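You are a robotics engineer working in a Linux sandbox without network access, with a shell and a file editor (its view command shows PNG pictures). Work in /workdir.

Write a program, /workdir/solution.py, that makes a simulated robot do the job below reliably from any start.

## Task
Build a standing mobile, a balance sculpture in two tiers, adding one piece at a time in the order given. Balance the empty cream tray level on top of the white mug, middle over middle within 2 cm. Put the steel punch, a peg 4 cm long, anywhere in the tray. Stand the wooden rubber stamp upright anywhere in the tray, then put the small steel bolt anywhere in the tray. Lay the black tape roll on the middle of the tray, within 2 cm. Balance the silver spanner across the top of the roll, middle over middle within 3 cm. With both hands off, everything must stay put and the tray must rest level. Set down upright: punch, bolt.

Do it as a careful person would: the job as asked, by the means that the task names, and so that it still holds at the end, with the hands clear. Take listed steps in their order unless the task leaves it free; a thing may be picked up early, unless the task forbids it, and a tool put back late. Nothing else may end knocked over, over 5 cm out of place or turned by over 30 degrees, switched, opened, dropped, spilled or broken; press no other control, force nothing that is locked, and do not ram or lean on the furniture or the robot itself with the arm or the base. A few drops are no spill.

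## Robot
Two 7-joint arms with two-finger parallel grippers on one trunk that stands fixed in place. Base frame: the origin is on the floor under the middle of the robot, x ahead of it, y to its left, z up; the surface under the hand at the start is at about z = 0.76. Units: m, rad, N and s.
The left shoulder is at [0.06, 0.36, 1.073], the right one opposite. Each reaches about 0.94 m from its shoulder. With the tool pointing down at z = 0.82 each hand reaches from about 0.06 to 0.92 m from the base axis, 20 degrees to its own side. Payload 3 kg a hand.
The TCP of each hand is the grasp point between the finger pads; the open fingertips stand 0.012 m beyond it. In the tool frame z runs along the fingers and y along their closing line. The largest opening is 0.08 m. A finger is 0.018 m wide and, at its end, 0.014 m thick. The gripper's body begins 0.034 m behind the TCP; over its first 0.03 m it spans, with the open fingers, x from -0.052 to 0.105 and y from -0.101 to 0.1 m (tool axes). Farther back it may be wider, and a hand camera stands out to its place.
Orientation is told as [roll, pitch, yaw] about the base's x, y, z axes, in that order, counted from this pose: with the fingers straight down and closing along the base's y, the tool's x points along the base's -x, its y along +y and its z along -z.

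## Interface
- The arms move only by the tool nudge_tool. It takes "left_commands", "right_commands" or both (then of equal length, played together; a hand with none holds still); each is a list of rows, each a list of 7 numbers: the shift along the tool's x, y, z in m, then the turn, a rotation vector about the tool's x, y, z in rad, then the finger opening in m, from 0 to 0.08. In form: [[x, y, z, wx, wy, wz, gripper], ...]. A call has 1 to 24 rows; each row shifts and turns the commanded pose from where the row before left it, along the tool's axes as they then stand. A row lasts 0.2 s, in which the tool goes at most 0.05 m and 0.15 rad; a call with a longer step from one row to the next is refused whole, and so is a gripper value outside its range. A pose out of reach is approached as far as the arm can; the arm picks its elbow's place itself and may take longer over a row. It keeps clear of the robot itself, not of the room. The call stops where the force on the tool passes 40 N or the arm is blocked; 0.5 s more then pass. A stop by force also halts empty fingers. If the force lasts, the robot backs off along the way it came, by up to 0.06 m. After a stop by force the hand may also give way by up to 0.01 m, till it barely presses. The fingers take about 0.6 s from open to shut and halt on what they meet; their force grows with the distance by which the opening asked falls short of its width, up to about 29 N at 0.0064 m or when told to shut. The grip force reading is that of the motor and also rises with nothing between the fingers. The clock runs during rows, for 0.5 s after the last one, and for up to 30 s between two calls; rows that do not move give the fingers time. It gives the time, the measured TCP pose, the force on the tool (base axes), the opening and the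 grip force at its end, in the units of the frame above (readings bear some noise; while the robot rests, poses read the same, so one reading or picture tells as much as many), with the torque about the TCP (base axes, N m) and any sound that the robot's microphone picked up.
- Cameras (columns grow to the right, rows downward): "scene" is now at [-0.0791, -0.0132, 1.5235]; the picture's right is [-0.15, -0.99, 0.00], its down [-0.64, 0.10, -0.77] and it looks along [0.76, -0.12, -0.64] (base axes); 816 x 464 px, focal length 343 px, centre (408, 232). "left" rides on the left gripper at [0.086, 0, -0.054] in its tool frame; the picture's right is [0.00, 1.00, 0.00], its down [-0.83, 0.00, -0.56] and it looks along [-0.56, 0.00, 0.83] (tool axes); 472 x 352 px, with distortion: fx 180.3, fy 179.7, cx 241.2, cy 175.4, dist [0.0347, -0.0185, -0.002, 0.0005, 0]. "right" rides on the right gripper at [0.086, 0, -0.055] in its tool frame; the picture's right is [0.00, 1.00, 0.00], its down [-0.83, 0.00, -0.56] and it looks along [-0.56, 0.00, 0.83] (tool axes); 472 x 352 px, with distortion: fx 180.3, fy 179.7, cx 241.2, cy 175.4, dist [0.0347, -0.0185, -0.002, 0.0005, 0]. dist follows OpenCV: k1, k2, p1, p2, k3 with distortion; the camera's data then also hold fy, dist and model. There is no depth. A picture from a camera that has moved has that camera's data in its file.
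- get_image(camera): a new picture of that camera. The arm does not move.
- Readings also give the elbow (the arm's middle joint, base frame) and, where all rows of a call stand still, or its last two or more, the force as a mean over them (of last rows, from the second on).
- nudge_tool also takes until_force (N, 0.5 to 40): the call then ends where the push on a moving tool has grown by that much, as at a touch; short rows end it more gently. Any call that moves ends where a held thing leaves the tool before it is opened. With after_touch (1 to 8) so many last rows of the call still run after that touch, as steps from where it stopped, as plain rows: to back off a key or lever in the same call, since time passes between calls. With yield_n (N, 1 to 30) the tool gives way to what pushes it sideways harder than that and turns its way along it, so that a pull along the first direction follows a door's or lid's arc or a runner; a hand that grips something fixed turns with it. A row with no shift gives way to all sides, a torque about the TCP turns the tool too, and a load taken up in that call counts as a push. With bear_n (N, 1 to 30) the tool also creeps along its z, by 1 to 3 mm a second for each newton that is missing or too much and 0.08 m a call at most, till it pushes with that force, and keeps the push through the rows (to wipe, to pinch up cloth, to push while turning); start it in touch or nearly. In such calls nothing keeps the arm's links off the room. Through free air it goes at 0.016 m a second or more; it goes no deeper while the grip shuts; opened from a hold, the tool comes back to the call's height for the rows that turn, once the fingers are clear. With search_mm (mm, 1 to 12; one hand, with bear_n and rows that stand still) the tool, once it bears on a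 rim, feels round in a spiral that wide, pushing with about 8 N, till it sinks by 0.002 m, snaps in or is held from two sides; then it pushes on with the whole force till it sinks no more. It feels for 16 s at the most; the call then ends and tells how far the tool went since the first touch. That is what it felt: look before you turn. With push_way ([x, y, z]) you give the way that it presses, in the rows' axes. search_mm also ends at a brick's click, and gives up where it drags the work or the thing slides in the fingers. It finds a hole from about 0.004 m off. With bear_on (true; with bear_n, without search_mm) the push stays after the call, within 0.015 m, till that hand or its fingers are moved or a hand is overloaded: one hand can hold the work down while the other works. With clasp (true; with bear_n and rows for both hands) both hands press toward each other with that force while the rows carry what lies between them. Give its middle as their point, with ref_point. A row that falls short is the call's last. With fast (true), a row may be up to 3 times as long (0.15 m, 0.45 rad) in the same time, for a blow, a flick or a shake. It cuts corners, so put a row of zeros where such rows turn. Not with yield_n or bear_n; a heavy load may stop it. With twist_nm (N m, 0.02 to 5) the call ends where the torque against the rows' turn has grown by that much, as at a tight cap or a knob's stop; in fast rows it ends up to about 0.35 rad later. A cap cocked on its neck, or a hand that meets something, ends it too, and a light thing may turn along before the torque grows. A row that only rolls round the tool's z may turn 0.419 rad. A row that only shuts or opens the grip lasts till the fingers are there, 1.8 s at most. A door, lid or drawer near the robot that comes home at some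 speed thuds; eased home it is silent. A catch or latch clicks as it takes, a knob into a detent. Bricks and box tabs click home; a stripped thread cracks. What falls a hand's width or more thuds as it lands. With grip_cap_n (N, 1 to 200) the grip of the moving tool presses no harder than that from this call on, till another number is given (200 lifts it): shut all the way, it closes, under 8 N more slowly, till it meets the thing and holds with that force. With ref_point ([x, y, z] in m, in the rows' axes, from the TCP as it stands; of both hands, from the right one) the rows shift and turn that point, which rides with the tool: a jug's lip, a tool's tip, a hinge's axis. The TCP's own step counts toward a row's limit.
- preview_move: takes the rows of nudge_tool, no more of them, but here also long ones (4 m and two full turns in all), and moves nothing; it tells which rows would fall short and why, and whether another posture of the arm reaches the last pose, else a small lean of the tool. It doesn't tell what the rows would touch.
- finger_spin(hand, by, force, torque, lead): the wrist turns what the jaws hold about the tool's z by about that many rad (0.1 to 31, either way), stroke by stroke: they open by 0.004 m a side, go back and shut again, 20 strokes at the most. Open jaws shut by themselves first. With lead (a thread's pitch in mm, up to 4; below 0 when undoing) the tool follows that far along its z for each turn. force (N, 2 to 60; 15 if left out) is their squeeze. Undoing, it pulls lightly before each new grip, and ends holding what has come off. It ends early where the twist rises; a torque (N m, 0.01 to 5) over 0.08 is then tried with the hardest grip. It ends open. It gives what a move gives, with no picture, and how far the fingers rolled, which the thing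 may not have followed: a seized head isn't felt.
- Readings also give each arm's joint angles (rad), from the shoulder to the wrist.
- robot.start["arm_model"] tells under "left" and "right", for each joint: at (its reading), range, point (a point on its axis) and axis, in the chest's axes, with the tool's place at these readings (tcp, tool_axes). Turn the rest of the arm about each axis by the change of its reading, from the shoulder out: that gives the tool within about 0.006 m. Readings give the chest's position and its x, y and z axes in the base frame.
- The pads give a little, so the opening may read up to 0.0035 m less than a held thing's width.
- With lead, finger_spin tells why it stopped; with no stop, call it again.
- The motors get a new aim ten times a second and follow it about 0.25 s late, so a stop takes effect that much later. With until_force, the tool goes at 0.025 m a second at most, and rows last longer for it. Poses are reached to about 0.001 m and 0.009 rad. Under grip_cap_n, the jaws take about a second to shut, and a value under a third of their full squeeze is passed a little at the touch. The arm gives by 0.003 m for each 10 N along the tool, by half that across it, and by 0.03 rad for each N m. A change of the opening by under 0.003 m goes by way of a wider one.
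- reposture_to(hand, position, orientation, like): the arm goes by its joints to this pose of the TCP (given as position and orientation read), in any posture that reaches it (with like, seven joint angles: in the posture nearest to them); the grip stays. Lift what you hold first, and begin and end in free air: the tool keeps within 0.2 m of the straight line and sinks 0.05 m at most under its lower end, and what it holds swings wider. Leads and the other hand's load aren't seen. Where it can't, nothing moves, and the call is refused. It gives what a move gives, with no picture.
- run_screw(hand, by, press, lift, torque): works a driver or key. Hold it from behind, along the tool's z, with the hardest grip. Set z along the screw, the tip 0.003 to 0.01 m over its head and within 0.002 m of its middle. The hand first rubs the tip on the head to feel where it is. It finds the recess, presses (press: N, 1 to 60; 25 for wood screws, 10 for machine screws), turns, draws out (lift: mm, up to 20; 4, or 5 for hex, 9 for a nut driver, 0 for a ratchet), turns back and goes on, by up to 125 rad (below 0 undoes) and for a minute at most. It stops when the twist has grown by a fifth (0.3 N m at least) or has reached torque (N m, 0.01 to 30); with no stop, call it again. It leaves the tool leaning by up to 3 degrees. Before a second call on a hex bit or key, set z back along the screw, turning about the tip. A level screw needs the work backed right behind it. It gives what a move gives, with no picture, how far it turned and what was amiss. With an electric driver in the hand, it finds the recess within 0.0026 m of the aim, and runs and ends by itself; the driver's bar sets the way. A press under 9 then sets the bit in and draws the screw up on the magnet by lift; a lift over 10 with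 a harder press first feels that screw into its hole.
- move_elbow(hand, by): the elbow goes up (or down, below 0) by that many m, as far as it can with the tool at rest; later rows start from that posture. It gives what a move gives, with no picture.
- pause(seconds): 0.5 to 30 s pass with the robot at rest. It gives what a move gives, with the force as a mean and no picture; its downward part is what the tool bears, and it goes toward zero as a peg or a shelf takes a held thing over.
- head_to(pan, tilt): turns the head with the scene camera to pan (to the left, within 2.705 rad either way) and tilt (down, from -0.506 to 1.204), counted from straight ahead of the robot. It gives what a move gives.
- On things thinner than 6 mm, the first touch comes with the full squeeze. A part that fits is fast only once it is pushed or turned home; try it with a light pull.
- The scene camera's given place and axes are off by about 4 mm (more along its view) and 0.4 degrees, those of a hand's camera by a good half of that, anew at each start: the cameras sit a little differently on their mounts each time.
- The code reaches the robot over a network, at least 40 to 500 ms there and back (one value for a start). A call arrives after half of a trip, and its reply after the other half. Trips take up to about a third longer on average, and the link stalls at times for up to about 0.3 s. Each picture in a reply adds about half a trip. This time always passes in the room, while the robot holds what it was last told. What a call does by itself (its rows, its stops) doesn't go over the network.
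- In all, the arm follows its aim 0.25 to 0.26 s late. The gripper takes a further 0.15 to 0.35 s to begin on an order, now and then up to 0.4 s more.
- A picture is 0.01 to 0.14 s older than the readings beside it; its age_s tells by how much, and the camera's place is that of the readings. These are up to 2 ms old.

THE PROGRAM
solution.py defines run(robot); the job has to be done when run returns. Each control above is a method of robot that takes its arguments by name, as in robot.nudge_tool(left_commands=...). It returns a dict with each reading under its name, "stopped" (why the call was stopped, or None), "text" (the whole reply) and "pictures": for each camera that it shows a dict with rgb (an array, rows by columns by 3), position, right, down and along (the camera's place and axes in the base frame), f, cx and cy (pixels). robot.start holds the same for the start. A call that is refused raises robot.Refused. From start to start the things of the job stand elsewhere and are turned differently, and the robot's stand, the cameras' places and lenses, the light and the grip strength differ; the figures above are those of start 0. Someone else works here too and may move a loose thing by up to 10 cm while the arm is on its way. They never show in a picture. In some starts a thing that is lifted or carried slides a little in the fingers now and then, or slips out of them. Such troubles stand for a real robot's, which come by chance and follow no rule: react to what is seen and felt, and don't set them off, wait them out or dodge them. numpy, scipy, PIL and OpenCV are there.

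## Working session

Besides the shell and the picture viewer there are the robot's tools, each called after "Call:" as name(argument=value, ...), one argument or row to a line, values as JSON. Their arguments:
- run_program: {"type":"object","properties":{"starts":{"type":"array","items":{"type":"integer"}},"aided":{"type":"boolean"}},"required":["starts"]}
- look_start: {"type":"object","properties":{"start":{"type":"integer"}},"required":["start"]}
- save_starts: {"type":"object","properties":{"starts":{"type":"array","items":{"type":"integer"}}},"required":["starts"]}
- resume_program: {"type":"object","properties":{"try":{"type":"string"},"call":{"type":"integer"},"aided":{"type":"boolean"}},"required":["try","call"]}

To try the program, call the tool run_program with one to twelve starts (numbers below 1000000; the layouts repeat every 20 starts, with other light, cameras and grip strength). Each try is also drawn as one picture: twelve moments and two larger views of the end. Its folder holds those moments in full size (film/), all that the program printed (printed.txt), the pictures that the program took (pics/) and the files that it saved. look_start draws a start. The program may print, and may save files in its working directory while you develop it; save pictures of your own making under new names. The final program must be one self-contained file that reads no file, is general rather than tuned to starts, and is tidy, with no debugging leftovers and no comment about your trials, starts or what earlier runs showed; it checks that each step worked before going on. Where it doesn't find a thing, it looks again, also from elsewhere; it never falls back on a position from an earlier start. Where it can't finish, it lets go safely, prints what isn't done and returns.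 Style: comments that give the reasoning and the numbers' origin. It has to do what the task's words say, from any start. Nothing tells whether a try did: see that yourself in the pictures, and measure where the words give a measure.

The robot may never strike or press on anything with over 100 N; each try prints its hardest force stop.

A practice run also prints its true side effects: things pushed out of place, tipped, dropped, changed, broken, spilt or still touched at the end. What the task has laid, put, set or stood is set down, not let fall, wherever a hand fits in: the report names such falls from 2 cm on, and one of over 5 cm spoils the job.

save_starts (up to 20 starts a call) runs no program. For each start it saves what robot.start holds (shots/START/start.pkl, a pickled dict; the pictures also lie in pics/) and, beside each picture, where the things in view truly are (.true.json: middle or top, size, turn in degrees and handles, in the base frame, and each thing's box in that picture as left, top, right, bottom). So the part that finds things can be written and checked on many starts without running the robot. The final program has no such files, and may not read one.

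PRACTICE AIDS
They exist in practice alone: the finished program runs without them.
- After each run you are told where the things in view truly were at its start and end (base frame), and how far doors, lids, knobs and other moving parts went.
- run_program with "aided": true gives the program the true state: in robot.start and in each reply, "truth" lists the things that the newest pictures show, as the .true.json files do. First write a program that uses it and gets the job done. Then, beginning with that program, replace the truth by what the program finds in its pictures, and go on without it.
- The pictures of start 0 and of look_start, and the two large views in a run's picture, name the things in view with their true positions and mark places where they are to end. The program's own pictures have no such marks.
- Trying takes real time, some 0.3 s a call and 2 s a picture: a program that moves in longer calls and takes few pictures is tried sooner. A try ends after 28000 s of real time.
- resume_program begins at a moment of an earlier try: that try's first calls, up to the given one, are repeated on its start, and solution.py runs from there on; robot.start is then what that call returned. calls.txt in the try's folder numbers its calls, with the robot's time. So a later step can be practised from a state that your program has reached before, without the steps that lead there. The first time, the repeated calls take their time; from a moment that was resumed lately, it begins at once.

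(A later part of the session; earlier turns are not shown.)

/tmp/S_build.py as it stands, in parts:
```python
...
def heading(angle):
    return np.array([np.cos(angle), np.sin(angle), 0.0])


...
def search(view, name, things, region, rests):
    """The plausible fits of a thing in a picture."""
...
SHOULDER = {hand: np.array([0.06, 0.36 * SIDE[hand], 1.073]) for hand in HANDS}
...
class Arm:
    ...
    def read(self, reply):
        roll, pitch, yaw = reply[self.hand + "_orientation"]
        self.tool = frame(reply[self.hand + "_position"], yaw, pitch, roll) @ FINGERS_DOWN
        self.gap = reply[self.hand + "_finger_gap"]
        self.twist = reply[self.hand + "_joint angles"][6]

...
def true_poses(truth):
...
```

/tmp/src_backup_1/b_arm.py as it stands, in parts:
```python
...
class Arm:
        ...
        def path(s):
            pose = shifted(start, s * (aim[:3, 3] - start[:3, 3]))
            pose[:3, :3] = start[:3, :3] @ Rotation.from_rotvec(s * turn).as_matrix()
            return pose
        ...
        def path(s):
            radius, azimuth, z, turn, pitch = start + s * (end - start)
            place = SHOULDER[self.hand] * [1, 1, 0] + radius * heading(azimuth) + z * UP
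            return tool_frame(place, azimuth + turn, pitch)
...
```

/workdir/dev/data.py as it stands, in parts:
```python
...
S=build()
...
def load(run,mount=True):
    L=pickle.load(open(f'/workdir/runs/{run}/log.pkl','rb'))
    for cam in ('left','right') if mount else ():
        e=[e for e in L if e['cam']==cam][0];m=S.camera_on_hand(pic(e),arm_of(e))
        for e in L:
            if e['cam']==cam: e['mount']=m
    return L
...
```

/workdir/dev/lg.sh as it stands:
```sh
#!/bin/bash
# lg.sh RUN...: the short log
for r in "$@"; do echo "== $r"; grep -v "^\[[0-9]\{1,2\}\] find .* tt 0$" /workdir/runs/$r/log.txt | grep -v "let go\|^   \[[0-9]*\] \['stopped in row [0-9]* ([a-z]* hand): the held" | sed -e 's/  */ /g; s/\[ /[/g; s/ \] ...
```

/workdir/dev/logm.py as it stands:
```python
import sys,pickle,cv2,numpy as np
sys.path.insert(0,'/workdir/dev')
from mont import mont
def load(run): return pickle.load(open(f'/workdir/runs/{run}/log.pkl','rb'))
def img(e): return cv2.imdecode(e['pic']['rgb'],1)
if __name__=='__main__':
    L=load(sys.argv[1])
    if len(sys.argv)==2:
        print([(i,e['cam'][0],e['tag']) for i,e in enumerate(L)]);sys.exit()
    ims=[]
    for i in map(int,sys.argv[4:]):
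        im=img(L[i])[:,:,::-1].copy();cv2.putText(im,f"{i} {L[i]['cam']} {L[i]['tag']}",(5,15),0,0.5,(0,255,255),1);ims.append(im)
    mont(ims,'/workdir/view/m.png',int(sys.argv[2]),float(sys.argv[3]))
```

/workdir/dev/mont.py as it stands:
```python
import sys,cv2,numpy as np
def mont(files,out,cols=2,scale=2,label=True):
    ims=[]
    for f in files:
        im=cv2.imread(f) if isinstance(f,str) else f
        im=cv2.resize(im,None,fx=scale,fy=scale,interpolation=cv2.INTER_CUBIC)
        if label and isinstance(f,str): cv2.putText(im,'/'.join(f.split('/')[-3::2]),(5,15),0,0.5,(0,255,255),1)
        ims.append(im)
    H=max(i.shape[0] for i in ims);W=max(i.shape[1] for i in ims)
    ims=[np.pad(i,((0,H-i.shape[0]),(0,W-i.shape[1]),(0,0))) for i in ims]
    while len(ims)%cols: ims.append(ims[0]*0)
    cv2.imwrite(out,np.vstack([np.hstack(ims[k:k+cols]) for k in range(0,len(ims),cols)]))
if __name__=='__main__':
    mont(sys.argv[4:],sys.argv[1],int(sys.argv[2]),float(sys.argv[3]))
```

```bash
cd /workdir; ls runs | tail -12; W=130 dev/lg.sh 016_start46 016_start45 | grep -v "tt 0$" | head -90; cat dev/data.py dev/pick.py
```

```text
014_start51
014_start56
015_start41
015_start51
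015_start56
015_start76
016_start40
016_start42
016_start45
016_start46
016_start47
016_start50
== 016_start46
[25] find spanner pics 13-13 at [0.56 0.353 0.76] tilt 0 | err [0 1 0] tt 1
[29] take stamp left 0.029 pick [0.52 0.066 0.815] yaw -53 -> [0.57 0.17 0.815] yaw -45
[53] take bolt right 0.023 pick [0.457 -0.048 0.781] yaw -0 -> [0.54 -0.52 0.781] yaw -0
[80] take tray right 0.034 pick [0.645 -0.405 0.779] yaw 0 -> [0.662 -0.025 0.874] yaw 119
[106] take punch left 0.023 pick [0.46 0.248 0.788] yaw -60 -> [0.542 0 0.887] yaw -60
[133] take stamp right 0.030 pick [0.571 0.168 0.815] yaw 60 -> [0.62 -0.142 0.914] yaw -1
[158] take bolt right 0.023 pick [0.541 -0.518 0.781] yaw 45 -> [0.502 -0.045 0.88] yaw 45
[181] take roll left 0.026 pick [0.738 0.218 0.794] yaw 165 -> [0.604 -0.029 0.893] yaw 150
[207] take spanner left 0.015 pick [0.56 0.353 0.773] yaw -90 -> [0.578 -0.07 0.917] yaw -151
 [217] ['stopped in row 1 (left hand): the force on the tool passed its limit a']
! the fingers didn't close on the spanner as they should.
 [218] pic 65 hand at [0.561 0.351 0.772]
[221] find spanner pics 66-66 at [0.562 0.352 0.76] tilt 0 | err [2 0 0] tt 1
[221] take spanner left 0.014 pick [0.562 0.352 0.773] yaw 90 -> [0.578 -0.07 0.917] yaw -151
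! the spanner slipped out of the hand.
 [232] pic 70 hand at [0.601 0.228 0.823]
[237] find spanner pics 71-72 at [0.59 0.276 0.76] tilt 0 | err [2 -1 0] tt 1
[237] take spanner left 0.015 pick [0.59 0.276 0.773] yaw -141 -> [0.578 -0.07 0.917] yaw -151
INJECT spanner 0.039 from the mug z 0.925
! the spanner slipped out of the hand.
 [250] pic 76 hand at [0.564 -0.032 0.938]
STATE tray[0 0 95]/0 spanner[-15 43 145]/2
[259] find spanner pics 81-81 at [0.565 -0.028 0.904] tilt 0 | err [-1 0 -1] tt 2
Stuck: the spanner can't be moved from where it is.
ROUND 0 left ['spanner']
LEFT ['spanner'] cpu 93
== 016_start45
[25] find spanner pics 13-13 at [0.548 0.383 0.76] tilt 0 | err [1 1 0] tt 1
[31] take tray right 0.035 pick [0.601 -0.479 0.779] yaw -0 -> [0.66 -0.035 0.874] yaw 57
! the tray isn't where it was.
 [38] pic 18 hand at [0.601 -0.478 0.812]
[45] take tray right 0.035 pick [0.636 -0.403 0.779] yaw 1 -> [0.66 -0.035 0.874] yaw 57
[67] take punch right 0.023 pick [0.462 0.238 0.788] yaw 45 -> [0.541 -0.049 0.887] yaw 60
[90] take stamp left 0.034 pick [0.596 0.259 0.815] yaw -106 -> [0.631 0.085 0.914] yaw -124
[115] take bolt left 0.023 pick [0.482 0.288 0.781] yaw -30 -> [0.598 -0.064 0.88] yaw -30
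[141] take roll left 0.026 pick [0.671 0.19 0.794] yaw -120 -> [0.538 0.017 0.893] yaw -90
[164] take spanner left 0.015 pick [0.548 0.383 0.773] yaw -90 -> [0.586 0.017 0.917] yaw -34
INJECT spanner 0.094 from the mug z 0.947
! the spanner slipped out of the hand.
 [181] pic 61 hand at [0.636 0.093 0.96]
STATE tray[2 2 95]/0 spanner[98 106 0]/1
Stuck: the stamp can't be found.
[232] find spanner pics 82-82 at [0.643 0.105 0.859] tilt 90 | err [-38 -17 109] tt 1
[242] topple spanner
Stuck: the spanner stands the wrong way up where no hand gets at it.
ROUND 0 left ['spanner']
LEFT ['spanner'] cpu 116
import sys,pickle,cv2,glob,os,numpy as np
sys.path.insert(0,'/workdir/dev')
from mont import mont
import types
def build(parts=('a_geometry','d_view','d2_find','b_arm','c_plan','e_job','x_aided')):
    m=types.ModuleType('S');src=''.join(open(f'/workdir/src/{p}.py').read() for p in parts)
    open('/tmp/S_build.py','w').write(src);exec(compile(src,'/tmp/S_build.py','exec'),m.__dict__);return m
S=build()
RUNS=sorted(os.path.basename(os.path.dirname(p)) for p in glob.glob('/workdir/runs/*/log.pkl'))
def pic(e): return dict(e['pic'],rgb=img(e))
def load(run,mount=True):
    L=pickle.load(open(f'/workdir/runs/{run}/log.pkl','rb'))
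    for cam in ('left','right') if mount else ():
        e=[e for e in L if e['cam']==cam][0];m=S.camera_on_hand(pic(e),arm_of(e))
        for e in L:
            if e['cam']==cam: e['mount']=m
    return L
def img(e): return cv2.imdecode(e['pic']['rgb'],1)
class A: pass
def arm_of(e):
    if e['cam']=='scene': return None
    a=A();h=e['cam'];r=e['read'];ro,pi,ya=r[h+'_orientation']
    a.tool=S.frame(r[h+'_position'],ya,pi,ro)@S.FINGERS_DOWN;a.gap=r[h+'_finger_gap'];a.hand=h;a.camera=e.get('mount');return a
def view(e):
    p=dict(e['pic']);p['rgb']=img(e);a=arm_of(e);return S.View(p,a.tool@a.camera if a else S.camera_pose(p),a)
def truth(e): return S.true_poses(e['truth'])
def crop(v,pts,size=300,margin=8,over=None,gain=1.0):
    px=v.project(pts);px=px[px[:,0]>-900];lo=px.min(0)-margin;hi=px.max(0)+margin;c=(lo+hi)/2;h=(hi-lo).max()/2;k=size/(2*h)
    M=np.array([[k,0,size/2-k*c[0]],[0,k,size/2-k*c[1]]])
    im=cv2.warpAffine(np.clip(v.rgb[:,:,::-1]*gain,0,255).astype(np.uint8),M,(size,size),flags=cv2.INTER_CUBIC)
    for col,q in (over or []):
        for x,y in q@M[:,:2].T+M[:,2]: cv2.circle(im,(int(round(x*4)),int(round(y*4))),4,col,-1,cv2.LINE_AA,2)
    return im
import sys
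from logm import *
ims=[]
for spec in sys.argv[3:]:
    run,idx=spec.split(':');L=load(run)
    for i in map(int,idx.split(',')):
        im=img(L[i])[:,:,::-1].copy();cv2.putText(im,f"{run[4:]} {i} {L[i]['cam']} {L[i]['tag']}",(5,15),0,0.5,(0,255,255),1);ims.append(im)
mont(ims,'/workdir/view/m.png',int(sys.argv[1]),float(sys.argv[2]))
```

```bash
cd /workdir; sed -n 212,220p runs/016_start46/calls.txt | cut -c1-400; cd dev; export OMP_NUM_THREADS=1; python pick.py 4 0.8 016_start46:63,64,65,66 016_start45:61,62,63,64,65,66,67,82
```

```text
212 432.4 s nudge_tool
213 433.9 s nudge_tool
214 435.3 s nudge_tool
215 436.7 s nudge_tool
216 436.9 s get_image
217 438.1 s nudge_tool
218 439.1 s nudge_tool
219 441.9 s nudge_tool
220 444.1 s nudge_tool
```

View /workdir/view/m.png

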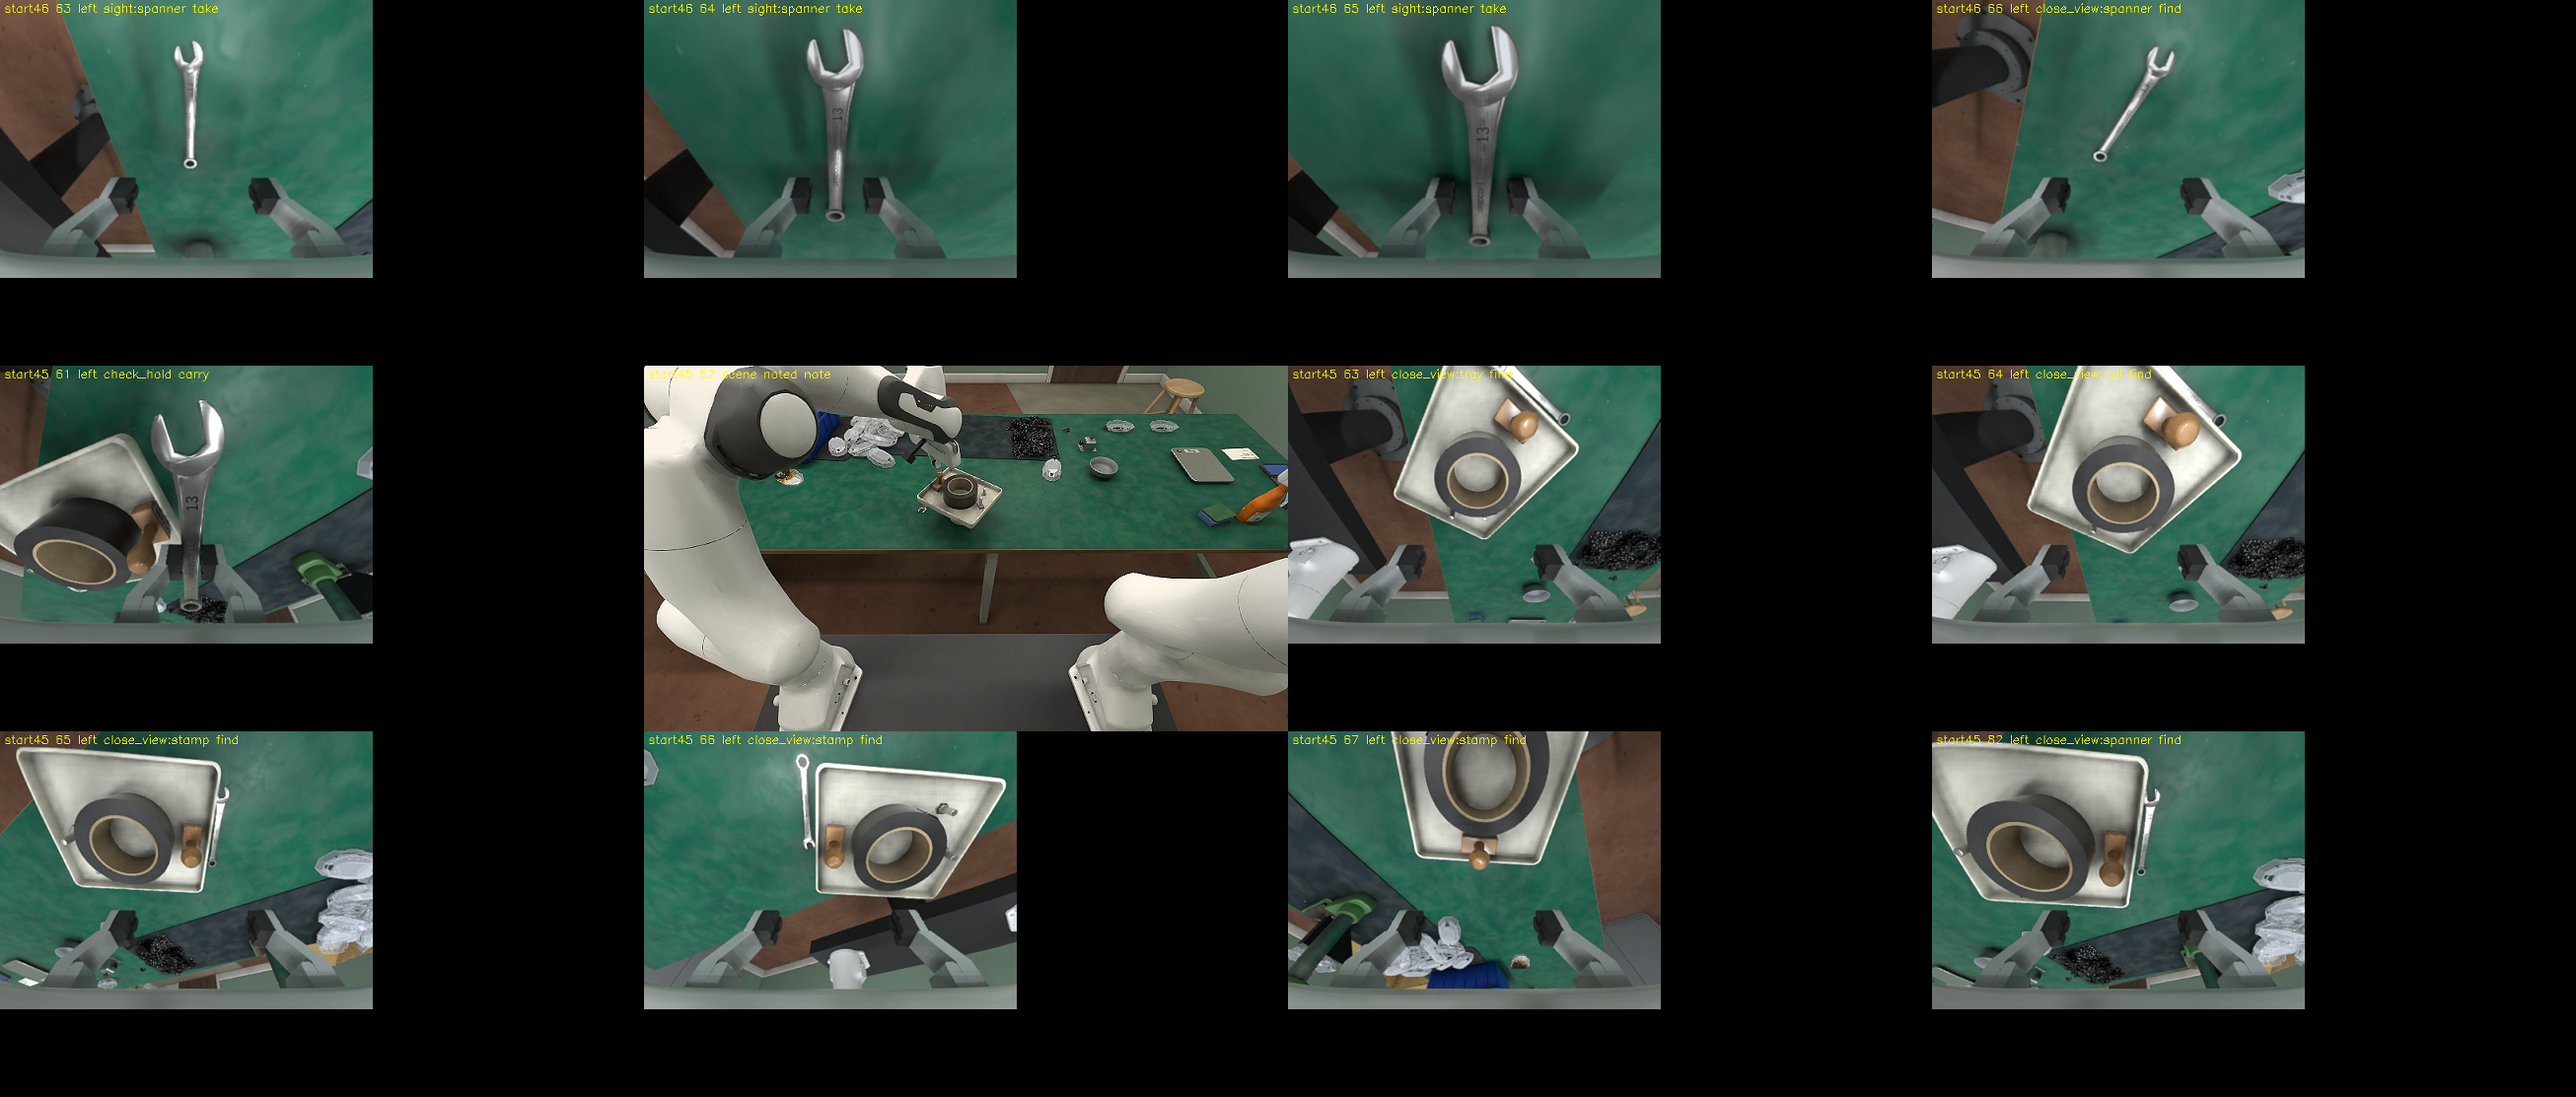

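```bash
cd /workdir/dev; export OMP_NUM_THREADS=1; cat > st.py <<'E'
import glob,re,collections,os
tot=collections.Counter();takes=collections.Counter();rows=[];n=0
for f in sorted(glob.glob('/workdir/runs/*/log.txt')):
    L=open(f).read().split('\n');run=f.split('/')[-2];n+=1;last=None
    for i,l in enumerate(L):
        m=re.match(r'\[(\d+)\] take (\w+) .*pick \[(.*?)\].*-> \[(.*?)\]',l)
        if m: takes[m[2]]+=1;last=m
        m=re.search(r'the (\w+) slipped out',l)
        if m and not any('INJECT' in x for x in L[max(i-3,0):i]):
            h=re.search(r'\[(\d+)\].*hand at \[(.*?)\]',L[i+1])
            if h and last:
                import numpy as np
                p=np.array(h[2].split(),float);a=np.array(last[3].split(),float);b=np.array(last[4].split(),float)
                rows.append((m[1],run,int(h[1])-int(last[1]),np.linalg.norm((p-a)[:2]),np.linalg.norm((p-b)[:2]),p[2],b[2]))
print(n,takes)
for r in sorted(rows): print('%s %s calls %d from %.2f to %.2f z %.3f/%.3f'%r)
E
python st.py; python - <<'E'
import sys;sys.path.insert(0,'/workdir/dev')
from data import *
L=load('016_start46',False)
for i in (64,65,66): r=L[i]['read'];print(r['left_position'],r['left_orientation'],r['left_ft_force'],r['left_finger_gap'])
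E
```

```text
41 Counter({'bolt': 127, 'stamp': 96, 'tray': 82, 'punch': 50, 'spanner': 35, 'roll': 33})
bolt 010_start19 calls 9 from 0.00 to 0.00 z 0.803/0.781
bolt 010_start19 calls 9 from 0.00 to 0.00 z 0.803/0.781
bolt 012_start3 calls 12 from 0.00 to 0.22 z 0.911/0.773
bolt 015_start41 calls 13 from 0.13 to 0.00 z 0.805/0.781
bolt 015_start76 calls 15 from 0.08 to 0.04 z 0.801/0.781
punch 012_start3 calls 12 from 0.06 to 0.25 z 0.926/0.887
punch 015_start56 calls 11 from 0.00 to 0.33 z 0.816/0.887
punch 015_start76 calls 15 from 0.08 to 0.09 z 0.916/0.887
roll 010_start27 calls 10 from 0.11 to 0.07 z 0.826/0.794
spanner 010_start23 calls 20 from 0.30 to 0.00 z 0.930/0.917
spanner 013_start6 calls 11 from 0.00 to 0.42 z 0.791/0.917
spanner 013_start9 calls 16 from 0.22 to 0.16 z 0.929/0.917
spanner 015_start56 calls 17 from 0.49 to 0.02 z 0.947/0.917
spanner 016_start46 calls 11 from 0.13 to 0.30 z 0.823/0.917
spanner 016_start47 calls 13 from 0.14 to 0.29 z 0.795/0.917
stamp 010_start19 calls 11 from 0.00 to 0.27 z 0.847/0.914
stamp 010_start19 calls 14 from 0.35 to 0.22 z 0.907/0.914
tray 010_start24 calls 15 from 0.00 to 0.44 z 0.861/0.874
tray 015_start41 calls 12 from 0.00 to 0.28 z 0.861/0.874
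[0.5614, 0.3506, 0.7956] [0.0, 0.0, -1.575] [-0.1, 0.6, -0.1] 0.0365
[0.5609, 0.3513, 0.7725] [0.0, 0.0, -1.574] [0.6, 0.4, 0.1] 0.0365
[0.5601, 0.3508, 0.8812] [-0.002, -0.002, -1.044] [-0.7, 0.7, -0.4] 0.0796
```

```bash
cd /workdir/dev; export OMP_NUM_THREADS=1; ls ../shots | head -30 | tr '\n' ' '; ls ../shots/0 ../shots/0/pics; cat > lay.py <<'E'
from data import *
import json
for k in range(20):
    T={}
    for f in glob.glob(f'/workdir/shots/{k}/pics/*.true.json'):
        j=json.load(open(f));j=j if isinstance(j,list) else j.get('things',j)
        T.update(S.true_poses(j))
    m=T['mug'][0][:3,3];o=[]
    for n in ('roll','spanner','punch','stamp','bolt','tray'):
        if n in T: d=T[n][0][:3,3]-m;o.append('%s %.2f@%4.0f'%(n[:2],np.linalg.norm(d[:2]),np.degrees(np.arctan2(d[1],d[0]))))
    d=T['spanner'][0][:3,3]-m if 'spanner' in T else [0,1];a=np.arctan2(d[1],d[0])+np.pi/2
    r=[min(np.linalg.norm((m+s*0.082*S.heading(a)-S.SHOULDER[h])[:2]) for h in S.HANDS) for s in(-1,1)]
    print(k,np.round(m[:2],2),' '.join(o),np.round(sorted(r),2))
E
python lay.py
```

```text
0 1 10 11 12 13 14 15 16 17 18 19 2 3 4 5 6 7 8 9 ../shots/0:
pics
start.pkl

../shots/0/pics:
000_left.json
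000_left.png
000_left.true.json
000_right.json
000_right.png
000_right.true.json
000_scene.json
000_scene.png
000_scene.true.json
0 [ 0.65 -0.01] ro 0.25@  41 sp 0.42@ 110 pu 0.34@  96 st 0.29@  92 bo 0.13@-138 tr 0.27@ -99 [0.6  0.75]
1 [ 0.64 -0.11] ro 0.34@  63 sp 0.57@  88 pu 0.38@  91 st 0.44@  97 bo 0.21@  68 tr 0.23@-106 [0.55 0.7 ]
2 [ 0.6 -0. ] ro 0.31@  41 sp 0.44@  91 pu 0.19@ 102 st 0.33@  98 bo 0.16@-120 tr 0.41@ -98 [0.58 0.71]
3 [ 0.49 -0.14] ro 0.36@  41 sp 0.30@  82 pu 0.17@  98 st 0.29@  63 bo 0.32@  97 tr 0.32@ -82 [0.42 0.55]
4 [0.51 0.12] ro 0.24@   3 sp 0.37@  76 pu 0.16@ 127 st 0.24@ 113 bo 0.13@-131 tr 0.48@ -89 [0.43 0.58]
5 [0.58 0.02] ro 0.20@  49 sp 0.37@  95 pu 0.25@ 118 st 0.24@  87 bo 0.29@ 110 tr 0.40@ -87 [0.56 0.69]
6 [ 0.58 -0.07] ro 0.28@  59 sp 0.42@  93 pu 0.34@ 111 st 0.15@ 115 bo 0.13@ 170 tr 0.25@ -76 [0.52 0.67]
7 [ 0.67 -0.19] ro 0.48@  63 sp 0.64@ 104 pu 0.37@ 100 st 0.45@  90 bo 0.20@ 119 tr 0.26@-123 [0.55 0.71]
8 [ 0.64 -0.3 ] ro 0.42@  70 sp 0.75@  91 pu 0.44@  97 st 0.35@  98 bo 0.28@ 109 tr 0.17@-106 [0.5  0.66]
9 [ 0.55 -0.05] ro 0.36@  32 sp 0.37@ 101 pu 0.22@  61 st 0.22@  88 bo 0.14@  73 tr 0.41@ -85 [0.5  0.66]
10 [ 0.7  -0.14] ro 0.26@  66 sp 0.21@  90 pu 0.11@ 156 st 0.34@  95 bo 0.30@ 130 tr 0.25@-108 [0.6  0.76]
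11 [ 0.57 -0.13] ro 0.25@  27 sp 0.31@  72 pu 0.50@  96 st 0.48@ 103 bo 0.24@ 122 tr 0.17@ -94 [0.5  0.63]
12 [ 0.54 -0.11] ro 0.43@  39 sp 0.52@  79 pu 0.37@  70 st 0.16@  55 bo 0.15@ 103 tr 0.28@ -62 [0.48 0.61]
13 [ 0.54 -0.08] ro 0.34@  29 sp 0.50@  74 pu 0.36@  80 st 0.30@  91 bo 0.28@  79 tr 0.38@ -88 [0.5  0.62]
14 [ 0.61 -0.23] ro 0.30@  69 sp 0.61@  95 pu 0.19@ 127 st 0.19@ 107 bo 0.37@  89 tr 0.26@-105 [0.48 0.65]
15 [ 0.68 -0.14] ro 0.27@  56 sp 0.51@ 108 pu 0.24@ 145 st 0.41@  93 bo 0.25@  99 tr 0.32@ -98 [0.57 0.74]
16 [ 0.38 -0.52] ro 0.32@ -24 sp 0.51@  45 pu 0.25@  66 st 0.31@  29 bo 0.13@   7 tr 0.44@-139 [0.28 0.43]
17 [ 0.61 -0.02] ro 0.19@  44 sp 0.22@ 157 pu 0.29@ 104 st 0.12@ 174 bo 0.25@ 121 tr 0.35@-104 [0.58 0.65]
18 [ 0.52 -0.14] ro 0.44@  50 sp 0.31@  99 pu 0.28@  84 st 0.27@  67 bo 0.13@  90 tr 0.18@ -85 [0.43 0.59]
19 [ 0.48 -0.11] ro 0.45@  26 sp 0.60@  89 pu 0.24@  33 st 0.45@  90 bo 0.18@  70 tr 0.33@ -72 [0.42 0.56]
```

```bash
cd /workdir; rm -rf /tmp/src_backup_4; cp -r src /tmp/src_backup_4; W=130 dev/lg.sh 016_start50 | tail -9; W=130 dev/lg.sh 016_start47 | sed -n '/INJECT/,$p' | head -24; cd dev; export OMP_NUM_THREADS=1; python - <<'E'
from data import *
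L=load('016_start50',False);print([(i,e['tag']) for i,e in enumerate(L) if 'spanner' in e['tag']][-8:])
E
```

```text
[229] find tray pics 75-75 at [0.704 -0.145 0.855] tilt 0 | err [0 0 0] tt 0
[231] find roll pics 76-76 at [0.703 -0.143 0.859] tilt 0 | err [0 0 0] tt 0
[233] find stamp pics 77-77 at [0.731 -0.222 0.859] tilt 0 | err [0 0 0] tt 0
[235] find spanner pics 78-78 at [0.692 -0.075 0.859] tilt 180 | err [2 -6 -11] tt 172
[239] find punch pics 79-80 at [0.677 -0.06 0.859] tilt 0 | err [1 0 0] tt 0
[243] find bolt pics 81-82 at [0.635 -0.114 0.859] tilt 0 | err [0 0 0] tt 0
Stuck: the spanner can't be moved from where it is.
ROUND 0 left ['spanner']
LEFT ['spanner'] cpu 76
INJECT spanner 0.018 from the mug z 0.925
! the spanner slipped out of the hand.
 [235] pic 79 hand at [0.66 -0.178 0.938]
STATE tray[-1 0 95]/0 spanner[-12 16 145]/1
[239] find tray pics 81-81 at [0.669 -0.192 0.855] tilt 0 | err [0 1 0] tt 0
[241] find roll pics 82-82 at [0.668 -0.193 0.859] tilt 0 | err [0 1 0] tt 0
[243] find stamp pics 83-83 at [0.69 -0.273 0.859] tilt 0 | err [0 1 0] tt 0
[245] find spanner pics 84-84 at [0.66 -0.177 0.904] tilt 0 | err [2 0 -1] tt 1
[249] find punch pics 85-86 at [0.647 -0.117 0.859] tilt 0 | err [0 0 0] tt 0
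[253] find bolt pics 87-88 at [0.598 -0.15 0.859] tilt 0 | err [0 0 0] tt 0
Stuck: the spanner can't be moved from where it is.
ROUND 0 left []
Looking again (reset): the spanner can't be moved from where it is
 [255] pic 89 hand at [0.302 -0.738 1.075]
Looking again (reset): the spanner can't be moved from where it is
 [255] pic 89 hand at [0.302 -0.738 1.075]
Looking again (reset): the spanner can't be moved from where it is
 [255] pic 89 hand at [0.302 -0.738 1.075]
Looking again (reset): the spanner can't be moved from where it is
 [255] pic 89 hand at [0.302 -0.738 1.075]
Looking again (reset): the spanner can't be moved from where it is
 [255] pic 89 hand at [0.302 -0.738 1.075]
Stuck: the spanner can't be moved from where it is.
ROUND 1 left []
[(63, 'sight:spanner take'), (64, 'sight:spanner take'), (65, 'sight:spanner take'), (68, 'set_down:spanner transfer'), (69, 'sight:spanner take'), (70, 'sight:spanner take'), (71, 'sight:spanner take'), (78, 'close_view:spanner find')]
```

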